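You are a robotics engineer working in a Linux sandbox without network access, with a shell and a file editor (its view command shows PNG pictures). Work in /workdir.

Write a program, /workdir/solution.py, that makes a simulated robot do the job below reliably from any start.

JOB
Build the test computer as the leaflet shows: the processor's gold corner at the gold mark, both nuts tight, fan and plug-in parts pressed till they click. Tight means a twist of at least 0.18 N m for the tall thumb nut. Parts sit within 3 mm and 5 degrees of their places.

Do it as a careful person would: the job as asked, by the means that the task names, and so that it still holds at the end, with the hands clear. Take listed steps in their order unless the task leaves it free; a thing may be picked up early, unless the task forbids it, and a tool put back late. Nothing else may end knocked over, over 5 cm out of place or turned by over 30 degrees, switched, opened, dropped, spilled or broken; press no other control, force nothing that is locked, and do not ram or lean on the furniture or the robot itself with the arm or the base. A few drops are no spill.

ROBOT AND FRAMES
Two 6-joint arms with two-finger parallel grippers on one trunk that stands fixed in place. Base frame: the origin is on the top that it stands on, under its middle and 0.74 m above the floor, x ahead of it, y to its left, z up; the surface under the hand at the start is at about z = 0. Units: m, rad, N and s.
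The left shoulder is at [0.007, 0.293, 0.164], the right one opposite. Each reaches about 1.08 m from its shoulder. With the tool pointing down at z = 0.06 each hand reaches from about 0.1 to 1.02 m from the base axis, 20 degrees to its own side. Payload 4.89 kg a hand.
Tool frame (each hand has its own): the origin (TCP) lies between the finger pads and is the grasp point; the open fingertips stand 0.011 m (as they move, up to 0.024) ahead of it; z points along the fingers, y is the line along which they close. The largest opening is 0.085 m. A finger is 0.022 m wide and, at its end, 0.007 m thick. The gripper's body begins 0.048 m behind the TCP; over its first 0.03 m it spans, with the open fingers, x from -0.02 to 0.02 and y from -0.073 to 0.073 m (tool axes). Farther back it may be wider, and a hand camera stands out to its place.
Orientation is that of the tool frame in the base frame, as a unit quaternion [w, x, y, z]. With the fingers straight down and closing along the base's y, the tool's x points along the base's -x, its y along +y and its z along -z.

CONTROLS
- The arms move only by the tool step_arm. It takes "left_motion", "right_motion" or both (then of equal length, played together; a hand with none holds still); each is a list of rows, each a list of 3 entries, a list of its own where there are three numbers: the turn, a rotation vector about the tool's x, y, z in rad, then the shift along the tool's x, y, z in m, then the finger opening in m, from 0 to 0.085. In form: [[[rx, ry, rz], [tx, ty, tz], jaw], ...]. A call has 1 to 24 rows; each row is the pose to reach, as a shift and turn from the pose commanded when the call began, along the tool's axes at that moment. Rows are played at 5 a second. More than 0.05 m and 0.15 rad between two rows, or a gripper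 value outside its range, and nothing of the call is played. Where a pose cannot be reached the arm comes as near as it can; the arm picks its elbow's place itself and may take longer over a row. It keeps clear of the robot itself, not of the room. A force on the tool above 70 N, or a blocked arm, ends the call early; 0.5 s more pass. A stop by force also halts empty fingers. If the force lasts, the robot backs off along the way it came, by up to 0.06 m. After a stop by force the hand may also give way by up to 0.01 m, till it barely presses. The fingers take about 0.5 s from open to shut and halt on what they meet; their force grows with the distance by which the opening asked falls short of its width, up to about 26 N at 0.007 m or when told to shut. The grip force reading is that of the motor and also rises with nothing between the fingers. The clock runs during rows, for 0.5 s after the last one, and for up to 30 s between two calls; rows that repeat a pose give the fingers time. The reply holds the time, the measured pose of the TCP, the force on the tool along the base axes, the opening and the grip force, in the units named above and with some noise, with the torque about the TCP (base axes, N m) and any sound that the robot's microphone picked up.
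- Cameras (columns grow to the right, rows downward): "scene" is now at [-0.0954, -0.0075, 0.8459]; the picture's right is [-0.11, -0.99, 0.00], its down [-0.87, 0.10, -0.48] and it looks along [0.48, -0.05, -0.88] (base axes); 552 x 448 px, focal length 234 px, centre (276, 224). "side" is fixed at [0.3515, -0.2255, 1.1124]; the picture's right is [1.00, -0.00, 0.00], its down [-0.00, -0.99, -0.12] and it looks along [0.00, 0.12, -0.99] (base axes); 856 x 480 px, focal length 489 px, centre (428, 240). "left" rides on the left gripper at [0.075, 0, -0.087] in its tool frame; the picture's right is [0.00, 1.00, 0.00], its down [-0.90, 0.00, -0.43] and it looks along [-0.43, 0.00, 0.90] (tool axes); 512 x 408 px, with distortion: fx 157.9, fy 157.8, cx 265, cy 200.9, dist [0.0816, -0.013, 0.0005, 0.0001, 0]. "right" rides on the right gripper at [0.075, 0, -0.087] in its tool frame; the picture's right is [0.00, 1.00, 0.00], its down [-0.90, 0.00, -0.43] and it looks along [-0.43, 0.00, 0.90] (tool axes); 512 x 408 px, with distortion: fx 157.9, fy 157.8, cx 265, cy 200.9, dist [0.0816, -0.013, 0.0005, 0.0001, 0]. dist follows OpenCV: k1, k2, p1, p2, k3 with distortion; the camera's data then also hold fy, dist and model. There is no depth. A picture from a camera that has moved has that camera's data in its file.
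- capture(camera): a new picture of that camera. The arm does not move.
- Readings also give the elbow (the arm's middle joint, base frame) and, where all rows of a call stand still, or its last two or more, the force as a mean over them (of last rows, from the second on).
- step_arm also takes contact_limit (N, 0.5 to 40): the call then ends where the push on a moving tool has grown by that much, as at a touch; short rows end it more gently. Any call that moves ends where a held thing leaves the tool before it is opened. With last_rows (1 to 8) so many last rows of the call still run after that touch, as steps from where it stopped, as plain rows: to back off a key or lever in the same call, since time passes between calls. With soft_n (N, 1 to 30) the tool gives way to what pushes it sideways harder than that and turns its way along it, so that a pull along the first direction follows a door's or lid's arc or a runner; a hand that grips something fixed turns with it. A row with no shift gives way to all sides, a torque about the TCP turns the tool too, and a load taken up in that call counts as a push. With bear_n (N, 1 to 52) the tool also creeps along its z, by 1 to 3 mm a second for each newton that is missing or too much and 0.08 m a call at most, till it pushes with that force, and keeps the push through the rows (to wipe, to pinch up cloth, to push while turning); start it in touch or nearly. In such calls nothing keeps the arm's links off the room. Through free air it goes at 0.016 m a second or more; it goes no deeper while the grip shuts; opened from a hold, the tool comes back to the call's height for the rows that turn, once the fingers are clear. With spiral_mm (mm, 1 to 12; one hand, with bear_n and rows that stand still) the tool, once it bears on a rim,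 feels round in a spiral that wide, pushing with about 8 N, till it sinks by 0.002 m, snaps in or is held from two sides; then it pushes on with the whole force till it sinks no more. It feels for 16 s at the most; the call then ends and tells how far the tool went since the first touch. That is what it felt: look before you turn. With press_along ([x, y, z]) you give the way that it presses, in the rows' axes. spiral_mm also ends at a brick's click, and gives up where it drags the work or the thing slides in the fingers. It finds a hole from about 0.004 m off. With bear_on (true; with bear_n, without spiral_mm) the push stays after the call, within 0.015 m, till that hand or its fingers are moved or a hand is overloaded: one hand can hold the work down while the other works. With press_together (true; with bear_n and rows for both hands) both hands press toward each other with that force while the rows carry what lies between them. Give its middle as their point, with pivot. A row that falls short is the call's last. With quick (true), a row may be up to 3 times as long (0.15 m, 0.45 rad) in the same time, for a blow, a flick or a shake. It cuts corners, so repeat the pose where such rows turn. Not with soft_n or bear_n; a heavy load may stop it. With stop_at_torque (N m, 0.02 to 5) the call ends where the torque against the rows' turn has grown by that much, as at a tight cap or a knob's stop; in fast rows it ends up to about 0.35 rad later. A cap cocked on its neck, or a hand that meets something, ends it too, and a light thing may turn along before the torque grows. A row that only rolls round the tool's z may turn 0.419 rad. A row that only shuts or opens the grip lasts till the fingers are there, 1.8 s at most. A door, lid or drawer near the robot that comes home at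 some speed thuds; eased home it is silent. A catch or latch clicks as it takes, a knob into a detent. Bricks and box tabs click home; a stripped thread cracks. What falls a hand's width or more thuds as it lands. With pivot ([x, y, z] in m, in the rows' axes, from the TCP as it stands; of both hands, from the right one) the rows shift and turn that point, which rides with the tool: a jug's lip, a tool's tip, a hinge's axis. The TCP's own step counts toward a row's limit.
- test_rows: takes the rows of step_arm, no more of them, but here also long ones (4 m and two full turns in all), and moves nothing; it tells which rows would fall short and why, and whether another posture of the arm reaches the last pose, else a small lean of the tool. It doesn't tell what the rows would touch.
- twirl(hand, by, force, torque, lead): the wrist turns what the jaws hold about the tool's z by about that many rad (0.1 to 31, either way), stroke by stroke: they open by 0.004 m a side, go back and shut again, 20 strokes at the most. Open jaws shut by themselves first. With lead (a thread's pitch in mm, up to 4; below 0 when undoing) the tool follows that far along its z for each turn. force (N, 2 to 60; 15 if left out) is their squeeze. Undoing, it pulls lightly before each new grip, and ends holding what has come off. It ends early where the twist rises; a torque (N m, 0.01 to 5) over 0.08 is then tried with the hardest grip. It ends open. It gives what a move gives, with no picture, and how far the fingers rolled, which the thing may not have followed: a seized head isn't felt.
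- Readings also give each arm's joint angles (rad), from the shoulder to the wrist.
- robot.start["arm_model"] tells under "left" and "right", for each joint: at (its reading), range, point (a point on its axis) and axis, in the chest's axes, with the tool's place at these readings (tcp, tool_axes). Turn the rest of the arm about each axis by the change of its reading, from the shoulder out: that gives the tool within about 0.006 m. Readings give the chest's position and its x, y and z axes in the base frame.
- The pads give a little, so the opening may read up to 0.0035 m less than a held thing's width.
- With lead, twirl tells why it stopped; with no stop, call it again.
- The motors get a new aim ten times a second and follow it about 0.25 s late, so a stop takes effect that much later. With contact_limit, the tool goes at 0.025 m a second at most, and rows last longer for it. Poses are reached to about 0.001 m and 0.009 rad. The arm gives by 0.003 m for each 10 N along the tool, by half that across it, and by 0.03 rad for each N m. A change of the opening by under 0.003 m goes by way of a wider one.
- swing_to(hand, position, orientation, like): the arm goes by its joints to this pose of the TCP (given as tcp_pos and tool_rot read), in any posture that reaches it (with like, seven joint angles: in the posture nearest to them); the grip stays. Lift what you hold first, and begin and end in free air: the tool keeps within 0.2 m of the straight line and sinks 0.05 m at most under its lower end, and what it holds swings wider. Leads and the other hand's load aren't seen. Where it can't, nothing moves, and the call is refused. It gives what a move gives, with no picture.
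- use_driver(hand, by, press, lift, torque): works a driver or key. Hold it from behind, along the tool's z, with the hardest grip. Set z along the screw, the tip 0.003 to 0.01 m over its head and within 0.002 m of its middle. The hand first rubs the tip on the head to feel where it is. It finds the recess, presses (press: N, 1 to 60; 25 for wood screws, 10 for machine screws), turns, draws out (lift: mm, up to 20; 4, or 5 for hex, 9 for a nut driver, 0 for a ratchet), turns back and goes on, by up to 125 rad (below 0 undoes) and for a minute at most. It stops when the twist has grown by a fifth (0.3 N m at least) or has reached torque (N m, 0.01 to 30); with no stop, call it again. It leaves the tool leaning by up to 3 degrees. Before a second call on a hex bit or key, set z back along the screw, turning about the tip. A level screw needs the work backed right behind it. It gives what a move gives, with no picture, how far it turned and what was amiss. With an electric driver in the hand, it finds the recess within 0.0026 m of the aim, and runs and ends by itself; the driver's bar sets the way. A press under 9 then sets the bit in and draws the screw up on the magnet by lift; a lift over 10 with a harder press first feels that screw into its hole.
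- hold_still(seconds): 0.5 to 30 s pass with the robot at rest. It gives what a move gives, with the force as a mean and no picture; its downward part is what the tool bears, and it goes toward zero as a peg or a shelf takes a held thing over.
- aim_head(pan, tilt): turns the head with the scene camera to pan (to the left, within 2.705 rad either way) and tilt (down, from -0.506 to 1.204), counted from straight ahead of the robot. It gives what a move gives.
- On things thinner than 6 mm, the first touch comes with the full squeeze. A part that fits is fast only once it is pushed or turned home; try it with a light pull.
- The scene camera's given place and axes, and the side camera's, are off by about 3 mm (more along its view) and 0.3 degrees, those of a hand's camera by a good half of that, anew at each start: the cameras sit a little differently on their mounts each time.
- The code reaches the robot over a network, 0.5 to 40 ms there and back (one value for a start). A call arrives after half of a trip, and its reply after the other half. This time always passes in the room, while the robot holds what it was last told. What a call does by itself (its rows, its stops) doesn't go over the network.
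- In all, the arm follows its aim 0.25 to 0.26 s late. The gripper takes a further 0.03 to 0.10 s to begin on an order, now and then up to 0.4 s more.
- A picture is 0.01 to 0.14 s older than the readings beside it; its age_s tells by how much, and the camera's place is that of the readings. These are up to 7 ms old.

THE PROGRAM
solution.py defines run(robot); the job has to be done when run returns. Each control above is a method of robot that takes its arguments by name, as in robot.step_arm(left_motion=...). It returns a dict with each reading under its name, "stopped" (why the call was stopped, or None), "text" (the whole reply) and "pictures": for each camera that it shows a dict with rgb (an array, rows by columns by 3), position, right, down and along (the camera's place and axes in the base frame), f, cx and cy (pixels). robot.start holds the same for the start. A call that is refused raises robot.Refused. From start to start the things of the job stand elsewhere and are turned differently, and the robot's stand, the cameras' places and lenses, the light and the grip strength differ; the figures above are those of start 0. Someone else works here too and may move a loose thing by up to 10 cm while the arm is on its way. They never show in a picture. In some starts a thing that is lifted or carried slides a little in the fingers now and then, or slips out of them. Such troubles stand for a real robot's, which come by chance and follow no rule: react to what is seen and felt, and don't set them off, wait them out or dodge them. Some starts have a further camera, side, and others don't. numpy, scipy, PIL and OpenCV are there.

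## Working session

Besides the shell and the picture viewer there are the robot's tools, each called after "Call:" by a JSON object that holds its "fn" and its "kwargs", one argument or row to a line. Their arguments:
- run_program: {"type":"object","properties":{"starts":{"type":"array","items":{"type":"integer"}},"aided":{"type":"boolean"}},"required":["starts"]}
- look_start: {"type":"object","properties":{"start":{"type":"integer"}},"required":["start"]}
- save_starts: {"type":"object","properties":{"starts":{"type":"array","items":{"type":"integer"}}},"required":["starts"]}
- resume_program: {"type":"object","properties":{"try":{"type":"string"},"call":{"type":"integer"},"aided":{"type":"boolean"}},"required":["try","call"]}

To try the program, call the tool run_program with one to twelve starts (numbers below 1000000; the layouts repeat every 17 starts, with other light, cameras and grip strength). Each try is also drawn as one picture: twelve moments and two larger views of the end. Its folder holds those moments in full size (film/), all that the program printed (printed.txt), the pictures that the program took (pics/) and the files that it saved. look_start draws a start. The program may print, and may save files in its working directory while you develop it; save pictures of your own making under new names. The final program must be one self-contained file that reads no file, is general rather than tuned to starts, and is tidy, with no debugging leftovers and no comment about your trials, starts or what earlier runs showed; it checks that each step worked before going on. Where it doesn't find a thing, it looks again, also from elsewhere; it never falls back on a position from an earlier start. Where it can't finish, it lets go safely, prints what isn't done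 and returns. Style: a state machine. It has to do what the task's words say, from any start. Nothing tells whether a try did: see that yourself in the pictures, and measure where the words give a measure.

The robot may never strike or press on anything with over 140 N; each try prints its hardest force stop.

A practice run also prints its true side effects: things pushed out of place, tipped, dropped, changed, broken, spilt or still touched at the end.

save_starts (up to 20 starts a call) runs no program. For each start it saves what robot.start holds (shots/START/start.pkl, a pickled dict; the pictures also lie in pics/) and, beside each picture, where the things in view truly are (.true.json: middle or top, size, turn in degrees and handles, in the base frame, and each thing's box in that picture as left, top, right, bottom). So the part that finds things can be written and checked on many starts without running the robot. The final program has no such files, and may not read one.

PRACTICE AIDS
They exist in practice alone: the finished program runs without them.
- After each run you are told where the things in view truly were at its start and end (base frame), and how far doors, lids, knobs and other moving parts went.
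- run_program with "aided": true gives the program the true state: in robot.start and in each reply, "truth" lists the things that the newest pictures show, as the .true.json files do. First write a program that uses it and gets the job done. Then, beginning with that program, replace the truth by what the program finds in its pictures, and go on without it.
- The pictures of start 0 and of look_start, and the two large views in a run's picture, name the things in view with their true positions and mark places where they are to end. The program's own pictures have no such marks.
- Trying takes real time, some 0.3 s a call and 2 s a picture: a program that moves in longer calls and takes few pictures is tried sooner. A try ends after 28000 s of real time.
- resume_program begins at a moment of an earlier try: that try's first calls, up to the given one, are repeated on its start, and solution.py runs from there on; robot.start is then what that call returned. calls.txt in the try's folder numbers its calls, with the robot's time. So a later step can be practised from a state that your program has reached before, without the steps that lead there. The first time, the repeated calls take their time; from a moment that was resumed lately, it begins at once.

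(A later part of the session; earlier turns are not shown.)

```bash
cd /workdir && cat src/d_models.py src/e_parts.py src/f_find.py
```

```text
# ----------------------------------------------------------------------------
# The kit. Fixed things are given in the frame of the mainboard: its middle on the table, with the base's axes.
# ----------------------------------------------------------------------------

CORNERS = list(itertools.product((-1, 1), repeat=2))
MEMORY_ROWS = (-58, -78, -98, -118)
STUDS = ((35, 75), (35, -19))


def around(middle, size):
    return middle - size / 2, middle + size / 2


def socket(shape, x, y, outer, mouth, top, colour):
    shape.box(around(x, outer[0]), around(y, outer[1]), (20, top), colour)
    shape.outline(around(x, mouth[0]), around(y, mouth[1]), [top])


def mainboard_shape():
    shape = Shape(step=3.0, face_step=10.0).box((-85, 85), (-125, 125), (18, 20), GREEN, weight=0.3)
    for row, colour in zip(MEMORY_ROWS, (RED, BLUE, RED, BLUE)):
        socket(shape, 2, row, (132, 8.15), (128.6, 3.8), 27, colour)
        for end in (-67.8, 71.8):
            shape.box(around(end, 4.4), around(row, 5.9), (20, 33.7))
    socket(shape, -30, 45, (9, 48), (4.5, 43), 30, DARK)
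    socket(shape, -71, 35, (25, 92), (21.4, 88.4), 29, None)
    socket(shape, 26.7, 115.8, (77.4, 19.4), (72, 14.1), 46, DARK)
    shape.box(around(-61, 14), around(-33, 16), (20, 29))
    for y in (-29, -37):
        shape.outline(around(-61, 4.7), around(y, 4.7), [29])
    shape.box(around(35, 36.6), around(28, 36.6), (20, 26), GREY)
    for i, j in CORNERS:
        shape.box(sorted((35 + 19.5 * i, 35 + 23.25 * i)), sorted((28 + 11.75 * j, 28 + 23.25 * j)), (20, 33.7), weight=0.5)
        shape.box(sorted((35 + 11.75 * i, 35 + 23.25 * i)), sorted((28 + 19.5 * j, 28 + 23.25 * j)), (20, 33.7), weight=0.5)
    for x, y in STUDS:
        shape.cylinder(x, y, 5.5, (20, 39)).cylinder(x, y, 2.9, (39, 55.5))
    shape.box(around(-18, 22), around(-28, 22), (20, 21.6), DARK)
    shape.box(around(-55, 14), around(105, 14), (20, 21.6), DARK)
    return shape


def kit_shape():
    """The kitting board with its holders."""
    shape = Shape(step=4.0, face_step=20.0).box(around(45, 300), around(0, 760), (0, 8), GREY, weight=0.5)
    shape.box((-90, 90), (-130, 130), (8, 18), weight=0)
    for i, j in CORNERS:
        shape.box(sorted((91 * i, 97 * i)), sorted((105 * j, 137 * j)), (8, 22), weight=0)
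        shape.box(sorted((65 * i, 97 * i)), sorted((131 * j, 137 * j)), (8, 22), weight=0)
    holders = [(10, 225, 39.5, 39.5, 17.6), (10, 340, 31.6, 31.6, 17.5), (-65, 330, 15.7, 23.6, 19), (120, 325, 84, 26.6, 28),
               (105, -215, 17, 96.5, 30), (140, -320, 24, 59, 12.3)] + [(-15, -190 - 40 * k, 145.5, 18, 22) for k in range(4)]
    for x, y, length, width, top in holders:
        shape.box(around(x, length), around(y, width), (8, top))
    for y in (190, 260):
        shape.box(around(-65, 26), around(y, 26), (8, 18), weight=0)
    for y in (190, 250):
        shape.cylinder(85, y, 2.8, (8, 26.6))
    return shape


LEAN = turn(Y, 27)


def leaflet_shape():
    """The leaflet, which leans back on a strut; the origin is the middle of its foot."""
    shape = Shape(step=6.0, face_step=25.0).box((0, 2), around(0, 420), (0, 297), GREY)
    return shape


BENCH = (block((-378, 462), (-600, 600), (-50, 0)) + block((464, 600), (-900, 1500), (0, 1500))
         + block((-900, 600), (-750, -615), (0, 1500)) + block((-200, 462), (640, 1500), (0, 280)))
MAST = (rod((0, 0, 0), (0, 0, 60), 55) + block((-90, 78), (-28, 28), (60, 105)) + beam((-70, 0, 100), (-95, 0, 800), 25, 25))


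GOLD_CORNER = np.array([(-13, 13, 4.8), (-13, 10, 4.8), (-10, 13, 4.8)])


def processor_shape():
    shape = Shape(1.5, 1.5).box(around(0, 37.8), around(0, 37.8), (0, 1.6), GREEN)
    return shape.box(around(0, 30.8), around(0, 30.8), (1.6, 4.8), GREY)


def copper_shape():
    return Shape().box(around(0, 37.4), around(0, 37.4), (0, 8), COPPER)


def cooler_shape():
    shape = Shape(2.0, 5.0).box(around(0, 50), around(0, 50), (0, 30.2), METAL, weight=0.7).hatch((-22, 22), (-22, 22), 30.2)
    for side in (-1, 1):
        shape.box(around(0, 21.7), sorted((25 * side, 56.8 * side)), (0, 5), METAL)
        shape.ring(0, 47 * side, 5, 3.8, weight=3).ring(0, 47 * side, 0, 3.8, -1, weight=3)
    for i, j in CORNERS:
        shape.cylinder(20 * i, 20 * j, 1.5, (30, 37.3), weight=1.5)
    return shape


def nut_shape():
    shape = Shape(1.5, 1.5).cylinder(0, 0, 12.4, (27.6, 38), GREY).cylinder(0, 0, 5.8, (0, 27.6), GREY)
    return shape.ring(0, 0, 38, 3.5, weight=2).paint((-2, 2), (-2, 2), (37, 39), DARK, 8)


def fan_shape():
    shape = Shape().box(around(0, 49.8), around(0, 49.8), (0, 15), DARK).ring(0, 0, 15, 23, weight=0.3)
    return shape.ring(0, 0, 15, 8.05).paint((-6, 6), (-6, 6), (14.9, 16), GREY, 3)


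def memory_shape(colour):
    shape = Shape(3.0, 4.0).box(around(0, 125.7), around(0, 5.8), (5.8, 33.2), colour)
    shape.box(around(0, 132.6), around(0, 1.3), (5, 31.4), weight=0.5).box(around(0, 125), around(0, 1.3), (-0.4, 5), GOLD, weight=0.5)
    shape.outline((-25, 25), [-2.9], (12, 27), -Y).paint((-25, 25), (-3, -2.8), (12, 27), GREY)
    return shape.lettering((-30, 30), [-2.9], (16, 25), -Y)


def card_shape():
    shape = Shape().box(around(0, 1.6), around(0, 80), (8, 53), GREEN).box(around(0, 1.6), around(0, 40), (0, 8), GOLD)
    return shape.box((-7.8, 4), (-18, 6), (32, 52), DARK).box((-12.4, -0.8), (20, 40), (34, 50), GREY)


def pins_shape():
    return Shape(1.2, 2.0).cylinder(0, 3.9, 0.9, (0, 7.6), DARK).cylinder(0, -3.9, 0.9, (0, 7.6), DARK)


def buzzer_shape():
    shape = Shape(1.2, 2.0).cylinder(0, 0, 8.2, (7.6, 22.4), DARK)
    return shape.cylinder(0, 3.9, 0.9, (0, 7.6)).cylinder(0, -3.9, 0.9, (0, 7.6))


def battery_shape():
    return Shape(2.5, 4.0).box(around(0, 17.2), around(0, 83.7), (0.8, 20.2), CYAN).lettering((-2.25, 2.25), (-21, 21), [20.5], Z)


def disk_shape():
    shape = Shape(3.0, 6.0).box(around(0, 69), around(0, 11.8), (0.5, 99.3), GREY)
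    return shape.lettering((-20, 16), [-5.9], (67, 88), -Y).lettering((-16, 20), [5.9], (67, 88), Y)


# ----------------------------------------------------------------------------
# The parts, and the ways to hold them
# ----------------------------------------------------------------------------

def flat_holds(xs, ys, zs, across="xy"):
    """Places to pinch a box; the jaws close along each hold's y."""
    whole = block(xs, ys, zs)
    ways = {"x": turn(Z, 90), "y": SAME, "z": turn(X, 90)}
    return total(Boxes(whole.poses @ ways[axis], abs(whole.halves @ ways[axis][:3, :3])) for axis in across)


def round_holds(radius, zs):
    return total(block((-1, 1), (-radius, radius), zs).at(turn(Z, angle)) for angle in range(0, 180, 15))


class Grip:
    """The tool's pose in the part's frame; the width, middle and depth of what it pinches; a cost for weak or lopsided holds."""

    def __init__(self, pose, width, core, bite=0.0, cost=0.0, taken=False):
        self.pose, self.width, self.core, self.bite, self.cost = pose, width, core, bite, cost
        self.taken = taken  # a hand has this grip already, so less room will do


def grips_on(pose, half, middle):
    section = np.array([(x, 0, z) for x in spread(-half[0], half[0], 1) for z in spread(-half[2], half[2], 1)])
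    width = round(2 * half[1], 1)
    for square, slant in itertools.product((0, 90, 180, 270), (0, -20, 20, 45)):
        facing = pose @ turn(Y, square + slant)
        points = carry(turn(Y, -square - slant), section)
        side = points[:, 0].max()
        offsets = list(np.linspace(10 - side, side - 10, 1 + 2 * min(3, int((side - 10) / 5)))) if side > 15 else [0]
        for offset in offsets + ([-side - 5, side + 5] if 4 < side < 15 else []):
            strip = points[abs(points[:, 0] - offset) < 11]
            entry = strip[:, 2].min() - 0.5
            for depth in (2.5, 4, 6, 8.5, 12, 17, 24):
                touched = strip[strip[:, 2] < entry + depth]
                breadth, _, bite = np.ptp(touched, axis=0) + 1
                if depth < bite + 4.5:
                    lever = carry(inverse(facing), middle) - touched.mean(0)
                    cost = (0.12 * abs(slant) + 0.12 * abs(lever[0]) + 0.04 * abs(lever[2]) + 20 / depth + 4 / bite
                            + 15 / np.hypot(breadth, bite) + 0.15 * (depth - bite))
                    tool = facing @ shift(offset, 0, entry + depth - tip_depth(width))
                    yield from (Grip(tool @ turn(Z, flip), width, pose[:3, 3], bite, cost) for flip in (0, 180))


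def corner_grips(width, depth, cost):
    """Slanted grips on a square plate with only the corners of the fingers, which reach down to the given depth."""
    tool = shift(0, 0, depth) @ DOWN @ turn(Y, 45) @ shift(11, 0, -tip_depth(width))
    return [Grip(turn(Z, yaw) @ tool, width, np.array([0, 0, depth + 2.3]), cost=cost) for yaw in (0, 90, 180, 270)]


LAID, CLICKED, SCREWED = range(3)


class Design:
    """A kind of part.

    holds: where it may be pinched; turns: under how many turns about its upright it is the same;
    rests: how it may lie, the likeliest first; fastening: what keeps it in its seat;
    lead: how far above its seat it may first touch; entered: below which height it is past the rim;
    leeway: how far its top may be beside its place; rolls: whether it is round about its upright;
    leans: whether it can lean along x and y in its socket; guises: turns about its middle that change only its print;
    special: further grips.
    """

    def __init__(self, shape, holds, turns, rests, fastening, lead, entered, leeway=3.5, rolls=False, leans=(0, 0), guises=(), special=()):
        self.shape, self.holds, self.rests, self.fastening = shape, holds, rests, fastening
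        self.lead, self.entered, self.leeway, self.rolls, self.special = lead, entered, leeway, rolls, list(special)
        self.turns = [turn(Z, 360 * k / turns) for k in range(turns)]
        self.middle, self.size = shape.middle, shape.size
        self.guises = [shift(*self.middle) @ guise @ shift(*-self.middle) for guise in guises]
        body = shape.boxes.poses[0]
        self.flips = [body @ turn(axis, 180) @ inverse(body) for axis in (X, Y)] if len(rests) > 1 and not rolls else []
        self.foot = np.array([(i, j, 0) for i, j in CORNERS]) * 0.35 * self.size
        self.top = (self.middle + self.size / 2) * Z
        self.crown = self.top + self.foot * (not rolls)
        self.leans = np.array([*leans, 0], bool)

    def grips(self):
        every = [grip for pose, half in zip(self.holds.poses, self.holds.halves) for grip in grips_on(pose, half, self.middle)]
        for grip in every:
            if self.fastening == CLICKED and grip.pose[2, 2] < -0.55:
                grip.cost += 0.2 * max(0, norm(carry(grip.pose, tip_depth(grip.width) * Z)[:2]) - 8)
        return sorted(every + self.special, key=lambda grip: grip.cost)

    def leanings(self, poses):
        """For each pose, by how many degrees it is from each of the ways to rest."""
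        return np.degrees(np.arccos(np.clip(poses[..., 2, :3] @ np.array(self.rests)[:, 2, :3].T, -1, 1)))

    def from_above(self, width, bite):
        """Upright grips on the middle of its top, turned four ways."""
        tool = shift(*self.top) @ DOWN @ shift(0, 0, bite - tip_depth(width))
        return [Grip(tool @ turn(Z, yaw), width, self.top - Z) for yaw in (0, 90, 180, 270)]


UPRIGHT, UPTURNED = SAME, turn(Y, 180)
ON_EDGE_OR_FLAT = [UPRIGHT, turn(X, 90), turn(X, -90)]
MEMORY_HOLDS = flat_holds(around(0, 126), around(0, 5.8), (7, 33.2), "y") + flat_holds(around(0, 126), around(0, 4), (-0.4, 33.2), "z")
CARD_HOLDS = flat_holds((-8, 4), (-18, 6), (32, 52), "x") + total(flat_holds(around(0, 1.6), ys, (8, 53), "z") for ys in ((25, 40), (-40, -25)))
PROCESSOR_HOLDS = flat_holds(around(0, 37.8), around(0, 37.8), (0, 1.6)) + flat_holds(around(0, 30.8), around(0, 30.8), (1.6, 4.8))
NUT_HEAD = 25.4

PROCESSOR = Design(processor_shape(), PROCESSOR_HOLDS, 1, [UPRIGHT, UPTURNED], LAID, 9, 1.8,
                   guises=[turn(Z, 90), turn(Z, 180), turn(Z, 270)], special=corner_grips(37.8, -2, 1) + corner_grips(30.8, 2.1, 5))
COPPER_BLOCK = Design(copper_shape(), flat_holds(around(0, 37.4), around(0, 37.4), (5.5, 8)), 4, [UPRIGHT], LAID, 4, 0.9)
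COOLER = Design(cooler_shape(), flat_holds(around(0, 50), around(0, 50), (0, 30)), 2,
                [UPRIGHT, turn(Y, 90), turn(Y, -90), UPTURNED], LAID, 18, 1.8)
NUT = Design(nut_shape(), round_holds(NUT_HEAD / 2, (28, 38)), 12, [UPRIGHT, turn(X, 77), UPTURNED], SCREWED, 11, 7.5, rolls=True)
FAN = Design(fan_shape(), flat_holds(around(0, 50), around(0, 50), (0, 15)), 4, [UPRIGHT, UPTURNED], CLICKED, 7, 5.2)
RED_MEMORY, BLUE_MEMORY = (Design(memory_shape(colour), MEMORY_HOLDS, 1, ON_EDGE_OR_FLAT, CLICKED, 10, 11, 2.8,
                                  leans=(0, 1), guises=[turn(Z, 180)]) for colour in (RED, BLUE))
CARD = Design(card_shape(), CARD_HOLDS, 1, [turn(X, 9) @ turn(Y, -90), turn(Y, 90)], CLICKED, 9, 6.6, 3.8, leans=(1, 0))
BUZZER = Design(buzzer_shape(), round_holds(8.3, (8, 22.4)), 2, [turn(Y, 90), UPTURNED], CLICKED, 8, 4.5, rolls=True, leans=(1, 1))
BATTERY = Design(battery_shape(), flat_holds(around(0, 18), around(0, 85), (0, 21), "xz"), 2, [UPRIGHT, turn(Y, 90), turn(Y, -90)],
                 LAID, 9, 1.8, guises=[turn(Y, 90), turn(Y, -90), turn(Y, 180)])
DISK = Design(disk_shape(), flat_holds(around(0, 70), around(0, 12), (0, 100), "yx"), 1, ON_EDGE_OR_FLAT, CLICKED, 26, 15, 5.5,
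              guises=[turn(X, 180)])


class Part:
    """One part: its seat on the mainboard, its holder if it comes in one, and where it is now (None: not known)."""

    def __init__(self, name, design, seat, holder=None):
        self.name, self.design, self.seat = name, design, shift(*seat)
        self.holder = holder and shift(*holder)
        self.pose = None
        self.origin = None  # where its middle was at first
        self.fast = False  # it has clicked, or has been screwed tight
        self.fitted = False
        self.thumbings = 0
        self.decoys = []  # places where something only looked like it, and how much
        self.doubt = 0.0  # grows when it can't be had where it seems to be

    @property
    def boxes(self):
        return self.design.shape.boxes.at(self.pose)

    @property
    def middle(self):
        return carry(self.pose, self.design.middle)

    @property
    def top(self):
        return self.boxes.bounds()[1][:, 2].max()


def parts_list():
    """The parts in the leaflet's order."""
    memory = zip((RED_MEMORY, BLUE_MEMORY) * 2, MEMORY_ROWS, (-230, -190, -270, -310))
    return [Part("processor", PROCESSOR, (35, 28, 26), (-65, 190, 18)),
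            Part("copper block", COPPER_BLOCK, (35, 28, 31), (-65, 260, 18)),
            Part("cooler", COOLER, (35, 28, 39)),
            *(Part(f"nut {k + 1}", NUT, (x, y, 44)) for k, (x, y) in enumerate(STUDS)),
            Part("fan", FAN, (35, 28, 69)),
            *(Part(f"memory module {k + 1}", design, (2, row, 22), (-15, y, 9)) for k, (design, row, y) in enumerate(memory)),
            Part("network card", CARD, (-30, 45, 22)),
            Part("buzzer", BUZZER, (-61, -32.7, 21)),
            Part("battery", BATTERY, (-71, 35, 20)),
            Part("disk drive", DISK, (27.8, 116.9, 20), (120, 325, 8))]


# ----------------------------------------------------------------------------
# Finding things
# ----------------------------------------------------------------------------

def middles_of(shape, poses):
    return poses[..., :3, :3] @ shape.middle + poses[..., :3, 3]


def likeness(shape, poses, views, blur=0.7, count=90, screens=None):
    """For each of many poses: how much the views look as if the shape were there. About 1 is a good likeness."""
    middles = middles_of(shape, poses)
    _, _, usual_length, usual_area = shape.sketch(np.argmax(abs(DIRECTIONS) @ (1 / shape.size)), count)
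    evidence, weights = np.zeros(len(poses)), np.full(len(poses), 0.03)
    for view in views:
        distances = norm(middles - view.eye)
        chosen = np.nonzero((distances < 320 + max(shape.size)) & ((middles - view.eye) @ view.pose[:3, 2] > 0.45 * distances))[0]
        for some in np.array_split(chosen, len(chosen) // 500 + 1) if len(chosen) else []:
            local = (inverse(view.pose) @ poses[some])[:, :3].astype(np.float32)
            sights = np.einsum("ni,nij->nj", view.eye - middles[some], poses[some, :3, :3])
            directions, which = np.unique(np.argmax(sights.astype(np.float32) @ DIRECTIONS.T, 1), return_inverse=True)
            points, colours, lengths, areas = (np.array(many)[which] for many in zip(*(shape.sketch(k, count) for k in directions)))
            spots, cells = view.cells(local[:, :, :3] @ points + local[:, :, 3:])
            shown = view.clear.take(cells)
            if screens is not None:
                spots_3d = (poses[some, :3, :3] @ points + poses[some, :3, 3:]).transpose(0, 2, 1)
                shown = shown * view.sees(spots_3d.reshape(-1, 3), screens).reshape(shown.shape)
            on_edges, on_faces, outside = (slice(0, count), slice(2 * count, 3 * count), slice(3 * count, None))
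            along = (spots[:, count:2 * count] - spots[:, on_edges]) ** 2
            edges = (shown[:, on_edges] * (view.grain(blur).take(cells[:, on_edges]) * along.conj()).real / (abs(along) + 1e-6)).mean(1)
            faces, beside = ((shown[:, where] * view.colours.take(cells[:, where] * view.colours.shape[2] + colour)).mean(1, dtype=np.float32)
                             for where, colour in ((on_faces, colours), (outside, shape.colour)))
            edges_seen, faces_seen = shown[:, on_edges].mean(1), shown[:, on_faces].mean(1)
            score = (1.6 * (edges - 0.1 * edges_seen) * np.sqrt(lengths / usual_length)
                     + (faces - 0.45 * faces_seen - 0.4 * beside) * np.sqrt(areas / usual_area))
            weight = (200 / distances[some]) ** 2 * edges_seen
            evidence[some] += weight * np.maximum(score, 0.3 * score)
            weights[some] += weight * edges_seen
    return evidence / weights


def jiggled(poses, pivot, slack, axes=SAME[:3, :3]):
    """Each pose shifted and turned by chance about its own pivot point, along the given axes."""
    steps = CHANCE.normal(size=(len(poses), 2, 3)) * np.reshape(slack, (2, 3)) * CHANCE.uniform(0.1, 1.3, (len(poses), 2, 1))
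    moved = poses.copy()
    moved[:, :3, :3] = Rotation.from_rotvec(steps[:, 1] @ axes.T, degrees=True).as_matrix() @ poses[:, :3, :3]
    moved[:, :3, 3] += (poses[:, :3, :3] - moved[:, :3, :3]) @ pivot + steps[:, 0] @ axes.T
    return moved


def climb(shape, crowds, views, slack, cost=None, pivot=None, axes=SAME[:3, :3]):
    """Improve rival crowds of poses by ever smaller chance steps, dropping the worse crowds on the way.

    Returns pairs of a merit (the likeness less the cost) and a pose, the best first.
    """
    pivot = shape.middle if pivot is None else pivot
    for scale, blur, count, keep, rivals in ((1, 2.2, 36, 24, 10), (0.6, 1.2, 60, 16, 5), (0.25, 0.7, 90, 8, 5)):
        young = np.array(crowds)
        crowds, scores = young[:, :0], np.zeros((len(young), 0))
        for generation in range(5):
            flat = young.reshape(-1, 4, 4)
            merit = likeness(shape, flat, views, blur, count) - (cost(flat) if cost else 0)
            crowds, scores = np.concatenate([crowds, young], 1), np.c_[scores, merit.reshape(len(young), -1)]
            best = np.arange(len(young))[:, None], np.argsort(-scores, 1)[:, :keep]
            crowds, scores = crowds[best], scores[best]
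            parents = crowds[:, np.arange(120 + 500 // len(crowds)) % crowds.shape[1]]
            young = jiggled(parents.reshape(-1, 4, 4), pivot, np.multiply(slack, scale * 0.85 ** generation), axes).reshape(parents.shape)
        middles = middles_of(shape, crowds[:, 0])
        outdone = ((norm(middles[:, None] - middles) < 12) & (scores[:, 0] > scores[:, :1])).sum(1)
        leading = np.argsort(0.15 * outdone ** 2 - scores[:, 0])[:rivals]
        crowds, scores = crowds[leading], scores[leading]
    return list(zip(scores[:, 0], crowds[:, 0]))


class Floor:
    """A map of how high the known things reach, in cells of 2 mm."""

    def __init__(self, things):
        self.heights = np.zeros((800, 800), np.float32)
        for corners in sorted(things.corners(), key=lambda corners: corners[:, 2].max()):
            if corners[:, 2].min() < 58 and corners[:, 2].max() > 0:
                outline = cv2.convexHull((corners[:, 1::-1] / 2 + 400).round().astype(np.int32))
                cv2.fillConvexPoly(self.heights, outline, corners[:, 2].max())
        self.heights = cv2.erode(self.heights, np.ones((3, 3)))

    def under(self, x, y):
        return self.heights[tuple(np.clip(value / 2 + 400.5, 0, 799).astype(np.int32) for value in (x, y))]

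    def sunk(self, shape, poses):
        """How far the shape would have to rise to rest on the things."""
        hull = shape.edges[::len(shape.edges) // 100 + 1, :3].T.astype(np.float32)
        x, y, z = np.moveaxis(poses[:, :3, :3].astype(np.float32) @ hull + poses[:, :3, 3:].astype(np.float32), 1, 0)
        return (self.under(x, y) - z).max(1)


def toppling(design, poses):
    """What speaks against poses in which the part would fall over."""
    return 0 if design.rolls else 0.5 * np.clip(design.leanings(poses).min(-1) / 40 - 1, 0, 1)


def search(design, views, things, places, usual, cost):
    """The likeliest poses of a part that lies at one of the places, each with its merit.

    usual: the likeliest of its ways to rest; cost: gives what else speaks against poses.
    """
    shape, floor = design.shape, Floor(things)
    places = places[floor.under(places[:, 0], places[:, 1]) < 90]
    middles = places + (floor.under(places[:, 0], places[:, 1]) + 0.6 * min(shape.size))[:, None] * Z
    hints, witnesses = np.zeros((2, len(places))), np.zeros(len(places))
    for view in views:
        busy = np.minimum(1, 6 * cv2.blur(abs(view.grain(0.7)), (21, 21)))
        tinted = np.minimum(1, 2 * cv2.blur(view.colours[..., shape.colour].astype(np.float32), (11, 11)))
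        layers = np.dstack([busy * tinted, view.clear, cv2.erode(view.clear, np.ones((15, 15)))]).astype(np.float32)
        values, distances = view.sample(layers, view.project(middles)).T, norm(middles - view.eye)
        hints += values[:2] * (200 / distances) ** 3
        witnesses += values[2] * (distances < 320 + max(shape.size))
    odds = ((hints[0] / (hints[1] + 0.1)) ** 2 + 1e-4) * np.where(witnesses > 1.5, 1, 1e-6)  # in one view alone, flat things deceive
    count = 15000 + 3 * len(places)

    shares = np.where(np.arange(len(design.rests)) == usual, 1, 0.3)
    poses = np.array(design.rests)[CHANCE.choice(len(shares), count, p=shares / shares.sum())]
    tilts = CHANCE.normal(size=(count, 3)) * (1, 1, 0) * CHANCE.choice((0, 0, 10, 30), (count, 1))
    spins = Rotation.from_rotvec(CHANCE.uniform(0, 360, (count, 1)) * Z, degrees=True) * Rotation.from_rotvec(tilts, degrees=True)
    poses[:, :3, :3] = spins.as_matrix() @ poses[:, :3, :3]
    poses[:, :3, 3] = places[CHANCE.choice(len(places), count, p=odds / odds.sum())] - poses[:, :3, :3] @ shape.middle
    poses[:, :2, 3] += CHANCE.uniform(-2.5, 2.5, (count, 2))
    poses[:, 2, 3] += np.concatenate([floor.sunk(shape, some) for some in np.array_split(poses, count // 2000)])

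    scores, middles, crowds = likeness(shape, poses, views, 2.2, 20) - cost(poses, 2.2), middles_of(shape, poses), []
    for _ in range(6 + min(20, len(places) // 200)):
        near = np.nonzero(norm(middles - middles[np.argmax(scores)]) < 6 + 0.15 * max(shape.size))[0]
        crowds.append(poses[np.resize(near[np.argsort(-scores[near])], 100)])
        scores[near] -= 0.25

    def oddness(poses):
        aloft = np.maximum(middles_of(shape, poses)[:, 2] - 30, 0)
        return 0.05 * np.clip(abs(floor.sunk(shape, poses)) - 0.7, 0, 8) + 0.006 * aloft + toppling(design, poses) + cost(poses, 1.2)

    return climb(shape, crowds, views, (4, 4, 4, 10, 10, 10), oddness)


def best_of(shape, poses, views):
    """The likeness and the pose of the likeliest among many."""
    scores = likeness(shape, np.array(poses), views, 2.2, 120)
    return scores.max(), poses[np.argmax(scores)]


def sharpness(shape, pose, views, screens):
    """The share of sharp edges in the half of the shape that has fewest; chance likenesses rest on one side."""
    points, _, _, lengths, clarity, places = map(np.concatenate, zip(*(trace(view, shape, pose, 1.5, screens) for view in views)))
    sharp, whole = lengths * (clarity * np.exp(-0.5 * (places / 0.7) ** 2)).max(1), lengths.sum() + 1
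    halves = np.c_[points > shape.middle, points <= shape.middle]
    return ((sharp @ halves + 0.1 * sharp.sum()) / (lengths @ halves + 0.1 * whole)).min()


def goldness(pose, views):
    """How yellow the processor's gold corner would be at this pose."""
    colours = [view.sample(view.rgb, view.project(carry(pose, GOLD_CORNER))).mean(0) / view.hand.white + 0.05 for view in views]
    return sum(np.log(red / blue) for red, _, blue in colours)


def legibility(shape, pose, views, screens):
    """Above 0 where the views show print at the places that this pose gives it, below 0 where those are plain."""
    score = 0.0
    for (grid, normal), view in itertools.product(shape.prints, views):
        grid = carry(pose, grid)
        facing = unit(view.eye - grid.mean((0, 1))) @ pose[:3, :3] @ normal
        seen = view.sees(grid.reshape(-1, 3), screens).reshape(grid.shape[:2])
        colours = np.where(seen[..., None], np.log(view.sample(view.rgb, view.project(grid)) + 15), np.nan)
        bends = np.concatenate([norm(one[:-4] - 2 * one[2:-2] + one[4:]).ravel() for one in (colours, colours.swapaxes(0, 1))])
        if facing > 0.15 and np.isfinite(bends).sum() > 10:
            score += facing * seen.mean() * np.clip(np.nanmean(bends) / 0.1 - 1.8, -1, 1)
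    return score


def levelled(design, pose):
    """The pose turned about its top till the part would rest on level ground."""
    up = pose[:3, :3] @ max((rest[2, :3] for rest in design.rests), key=lambda up: up @ pose[2, :3])
    top = carry(pose, design.middle) + up * (abs(up @ pose[:3, :3]) @ design.size) / 2
    return shift(*top) @ turn(unit(np.cross(up, Z)), np.degrees(np.arccos(min(1, up[2])))) @ shift(*-top) @ pose


def grid_of(middle, half_x, half_y):
    return np.array([(middle[0] + x, middle[1] + y, 0) for x in spread(-half_x, half_x, 5) for y in spread(-half_y, half_y, 5)])
```

```bash
cd /workdir && cat src/g_hand.py
```

```text
# ----------------------------------------------------------------------------
# The robot
# ----------------------------------------------------------------------------

STIFFNESS = 3.6  # N for each mm that the arm gives
UNSTICKING = np.array([0.25, 0.25, 0.25, 0.6, 0.6, 0.6])  # degrees by which each joint surely moves
SIGNS = np.array(list(itertools.product((-1, 1), repeat=6)))


class Arm:
    """The kinematics of one arm."""

    def __init__(self, model, chest):
        self.moving = [k for k, axis in enumerate(model["axis"]) if any(axis)]
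        self.rest = np.array(model["at"])[self.moving]
        self.limits = np.array(model["range"])[self.moving]
        self.points = carry(chest, 1000 * np.array(model["point"])[self.moving])
        self.axes = unit(np.array(model["axis"])[self.moving] @ chest[:3, :3].T)
        tool_axes = Rotation.from_matrix(np.array(model["tool_axes"]).T).as_matrix()
        self.tool = chest @ frame(tool_axes, 1000 * np.array(model["tcp"]))

        foot, shoulder, elbow, wrist, middle, flange = self.points
        across, along = unit(shoulder - foot), self.tool[:3, 2]
        hinge = flange - 100 * along
        # Foot, shoulder, upper arm, elbow, forearm, its end and three wrist housings, each with the last joint that moves it.
        links = [(0, foot - 164 * Z, foot + 70 * Z, 62, across), (0, foot, shoulder + 65 * across, 58, Z),
                 (1, shoulder, elbow + 131 * across, 48, across), (2, elbow - 35 * across, elbow + 195 * across, 55, elbow - wrist),
                 (2, elbow, wrist, 44, across), (2, wrist - 62 * across, wrist + 50 * across, 62, elbow - wrist),
                 (3, wrist, middle, 42, self.axes[4]),
                 (3, middle + 0.55 * (middle - hinge), hinge, 40, across), (4, hinge - 55 * along, flange, 40, self.axes[4])]
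        self.link_joints = [link[0] for link in links]
        self.link_boxes = total(beam(start, end, half, half, y_hint=hint) for _, start, end, half, hint in links)

    def motions(self, joints):
        """How the part of the arm beyond each joint has moved from the rest pose."""
        poses = [SAME]
        for angle, point, axis in zip(joints - self.rest, self.points, self.axes):
            rot = cv2.Rodrigues(angle * axis)[0]
            poses.append(poses[-1] @ frame(rot, point - rot @ point))
        return np.array(poses[1:])

    def forward(self, joints):
        return self.motions(joints)[-1] @ self.tool

    def links(self, joints):
        return self.link_boxes.at(self.motions(joints)[self.link_joints])

    def allows(self, joints):
        inside = (joints > self.limits[:, 0] + 0.08).all() and (joints < self.limits[:, 1] - 0.08).all()
        return inside and 0.4 < joints[2] < 2.69 and 0.4 < joints[4] < np.pi - 0.4

    def solve(self, goal, joints=None):
        """The joints for a pose, near the given ones or in the elbow-up posture; None if it is out of easy reach."""
        afresh = joints is None
        if afresh:
            x, y, _ = goal[:3, 3] - 240 * goal[:3, 2] - self.points[0]
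            if np.hypot(x, y) < 150:
                return None
            joints = np.array([self.axes[0, 2] * np.arctan2(y, x) - np.arcsin(134 / np.hypot(x, y)), 0.2, 1.9, 2.1, 1.57, 0])
            joints[5] = (self.axes[5] @ self.tool[:3, 2]) * np.radians(untwist(inverse(self.forward(joints)) @ goal)[5])
        for _ in range(30):
            motions = self.motions(joints)
            tool = motions[-1] @ self.tool
            error = np.r_[(goal[:3, 3] - tool[:3, 3]) / 300, cv2.Rodrigues(goal[:3, :3] @ tool[:3, :3].T)[0].ravel()]
            if norm(error) < 1e-3:
                if afresh:
                    joints[5] = (joints[5] + np.pi) % (2 * np.pi) - np.pi
                return joints if self.allows(joints) else None
            axes = np.einsum("nij,nj->ni", motions[:, :3, :3], self.axes)
            points = np.einsum("nij,nj->ni", motions[:, :3, :3], self.points) + motions[:, :3, 3]
            slopes = np.c_[np.cross(axes, tool[:3, 3] - points) / 300, axes].T
            step = np.linalg.solve(slopes.T @ slopes + 1e-4 * np.eye(len(joints)), slopes.T @ error)
            joints = joints + step * min(1, 0.5 / abs(step).max())
        return None

    def swing(self, start, end, step=46.0):
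        """Rows, as joints, that turn all joints evenly from start to end."""
        probes = [self.forward(start + (end - start) * share) for share in np.linspace(0, 1, 7)]
        distance, angle = np.max([apart(one, two) for one, two in zip(probes, probes[1:])], 0)
        count = int(np.ceil(6 * max(distance / step, angle / 8.2, 0.1)))
        return [start + (end - start) * k / count for k in range(1, count + 1)]

    def line(self, start, goal):
        """The joints along a straight line from a posture to a pose, or None."""
        path, tool = [start], self.forward(start)
        for pose in straight(tool, goal, 35) if apart(tool, goal)[0] > 8 else []:
            path.append(self.solve(pose, path[-1]))
            if path[-1] is None:
                return None
        return path


class Hand:
    """One arm with its gripper and camera."""

    def __init__(self, rig, side, start):
        self.rig, self.side = rig, side
        self.sign = 1 if side == "left" else -1
        chest = frame(np.array(start["chest axes"]).T, 1000 * np.array(start["chest position"]))
        self.arm = Arm(start["arm_model"][side], chest)
        self.read(start)
        self.aim, self.jaw = self.tool, min(self.opening, WIDE)
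        self.mount = MOUNT
        self.white = None     # how the kitting board's grey looks to its camera
        self.camera_biases = []
        self.part = None      # what it holds,
        self.carried = None   # that part's pose in the tool's frame,
        self.grip = None      # and the grip that it took
        self.home = shift(300, 360 * self.sign, 280) @ DOWN
        self.home_joints = self.arm.solve(self.home)
        self.home_body = self.arm.links(self.home_joints) + hand_boxes(WIDE).at(self.home)

    def read(self, reply):
        w, x, y, z = reply[self.side + "_tool_rot"]
        self.tool = frame(Rotation.from_quat([x, y, z, w]).as_matrix(), 1000 * np.array(reply[self.side + "_tcp_pos"]))
        self.opening = 1000 * reply[self.side + "_opening"]
        self.force = np.array(reply.get(self.side + "_mean force", reply[self.side + "_force"]))
        self.torque = np.array(reply[self.side + "_torque"])
        self.joints = np.array(reply[self.side + "_joint angles"])[self.arm.moving]

    @property
    def other(self):
        return self.rig.right if self is self.rig.left else self.rig.left

    @property
    def holding(self):
        return self.part is not None and self.opening > 0.7

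    def pinches(self, grip):
        """Whether the opening is what this grip should give."""
        return self.opening > 0.7 and abs(self.opening - grip.width) < 3.6

    @property
    def load(self):
        """The pose of the part that it holds."""
        return self.tool @ self.carried

    def gripper(self, opening=None):
        """The gripper and its load, in the tool's frame."""
        boxes = hand_boxes(round(min(WIDE, self.opening if opening is None else opening), 1))
        return boxes + self.part.design.shape.boxes.at(self.carried) if self.part else boxes

    def body(self):
        return self.arm.links(self.joints) + self.gripper().at(self.tool)

    def rows(self, poses):
        steps = [untwist(inverse(self.aim) @ pose) for pose in poses]
        return [[np.radians(step[3:]).tolist(), (step[:3] / 1000).tolist(), self.jaw / 1000] for step in steps]

    def play(self, poses, **options):
        """Pass through the poses, one a row. Returns why the arm stopped, or None."""
        for first in range(0, len(poses), 24):
            some = poses[first:first + 24]
            reply = self.rig.call("step_arm", **{self.side + "_motion": self.rows(some)}, **options)
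            stopped = reply["stopped"] or ("out of reach" if "out of reach" in reply["text"] else None)
            if stopped:
                self.aim = nearest_between(self.aim, some[-1], self.tool) if "row's line" in stopped else self.tool
                return stopped
            distance, angle = apart(self.tool, some[-1])
            self.aim = self.tool if norm(self.force) < 3 and (distance > 3 or angle > 1.5) else some[-1]
        return None

    def move(self, goal, step=45.0, wait=0, **options):
        """Go straight to a pose."""
        return self.play(straight(self.aim, goal, step) + [goal] * wait, **options)

    def offset(self, goal, points):
        """How far the tool's points are, along each axis, from where a pose has them."""
        return abs(carry(self.tool, points) - carry(goal, points)).max(0)

    def settle(self, goal, points, tolerance):
        """Bring the tool's points to where a pose has them.

        The joints stick and can't make very small steps, so each try begins with a step aside.
        """
        self.move(goal, 8, wait=1)
        errors, here = [], self.arm.forward(self.joints)
        steps = [difference(self.arm.forward(self.joints + np.radians(signs * UNSTICKING)), here) for signs in SIGNS]
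        steps = sorted((step for step in steps if 0 < step[2] < 6), key=lambda step: norm(step[:2]))[:6]
        for attempt, step in enumerate(2 * steps):
            if (self.offset(goal, points) < np.multiply(tolerance, 1 + attempt / 10)).all():
                break
            errors.append(difference(self.aim, self.tool))
            aim = nudged(goal, np.sum(errors, 0) / (len(errors) + 2))
            self.play([nudged(aim, step)] * 2 + [aim] * 2)

    def lift(self, height, step=10.0, **options):
        return self.move(raised(self.aim, height), step, **options)

    def advance(self, distance, step=10.0, **options):
        return self.move(self.aim @ shift(0, 0, distance), step, **options)

    def roll(self, angle, **options):
        """Turn about the tool's z by so many radians."""
        count = int(np.ceil(abs(angle) / 0.41))
        return self.play([self.aim @ turn(Z, np.degrees(angle * k / count)) for k in range(1, count + 1)], **options)

    def bear(self, force, sways=(0, 0, 0), **options):
        """Press straight down with a force, which stays after the call; sway sideways by so much, row by row."""
        along = unit(np.cross(self.aim[:3, 1], Z))
        rows = self.rows([shift(*sway * along) @ self.aim for sway in sways])
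        reply = self.rig.call("step_arm", **{self.side + "_motion": rows}, bear_n=force, press_along=(-self.aim[2, :3]).tolist(), **options)
        if reply["stopped"]:
            self.aim = self.tool
        else:
            line = self.tool if options else self.aim
            self.aim = raised(line, self.tool[2, 3] - line[2, 3] - reply[self.side + "_force"][2] / STIFFNESS)

    def draw(self, goal, axes):
        """Creep along some of the base's axes till the tool is level with a pose, however much the arm gives."""
        for _ in range(4):
            rest = (goal - self.tool)[:3, 3] * axes
            if norm(rest) < 0.4 or self.move(shift(*rest) @ self.aim, 1.5, wait=1, contact_limit=5):
                break

    def ease(self):
        """Take the push off."""
        if self.tool[2, 3] - self.aim[2, 3] > 0.7:
            self.lift(self.tool[2, 3] - self.aim[2, 3] - 0.4, 3)

    def set_jaw(self, opening):
        self.jaw = float(np.clip(opening, 0, WIDE))
        self.play([self.aim] * 2)

    def take(self, part, grip, pose):
        """Note that the fingers have shut on a part at a pose; they draw it to their middle."""
        slip = untwist(inverse(self.tool) @ pose @ grip.pose) * (1, 0, 1, 0, 1, 0)
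        self.part, self.grip, self.carried = part, grip, twist(slip) @ inverse(grip.pose)

    def present_grip(self):
        return Grip(inverse(self.carried), self.grip.width, self.grip.core, self.grip.bite, taken=True)

    def let_go(self, opening, distance=45):
        self.set_jaw(opening)
        self.part = None
        self.advance(-distance)

    def look(self):
        picture = self.rig.robot.capture(camera=self.side)["pictures"][self.side]
        # The picture's own pose is the steadier reading, but has a constant offset from the tool's.
        stated = picture_pose(picture) @ inverse(MOUNT)
        self.camera_biases.append(difference(self.tool, stated))
        tool = nudged(stated, np.median(self.camera_biases, 0))
        return View(picture, self, tool, self.other.arm.links(self.other.joints) + self.arm.links(self.joints)[:4])


def picture_pose(picture):
    axes = np.column_stack([picture["right"], picture["down"], picture["along"]])
    return frame(Rotation.from_matrix(axes).as_matrix(), 1000 * np.asarray(picture["position"]))


def straight(start, goal, step=45.0):
    """Rows along the straight line from start to goal."""
    six = difference(goal, start)
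    count = int(max(1, np.ceil(norm(six[:3]) / step - 1e-6), np.ceil(norm(six[3:]) / 8.2)))
    return [nudged(start, six * k / count) for k in range(1, count + 1)]


def nearest_between(start, end, pose):
    six = difference(end, start)
    return nudged(start, six * np.clip(difference(pose, start)[:3] @ six[:3] / (six[:3] @ six[:3] + 1e-6), 0, 1))


class Rig:
    """The robot with its two hands."""

    def __init__(self, robot):
        self.robot = robot
        self.left, self.right = self.hands = [Hand(self, side, robot.start) for side in ("left", "right")]
        self.heard = ""

    def call(self, control, **arguments):
        reply = getattr(self.robot, control)(**arguments)
        for hand in self.hands:
            hand.read(reply)
        self.heard += str(reply.get("heard") or "")
        return reply
```

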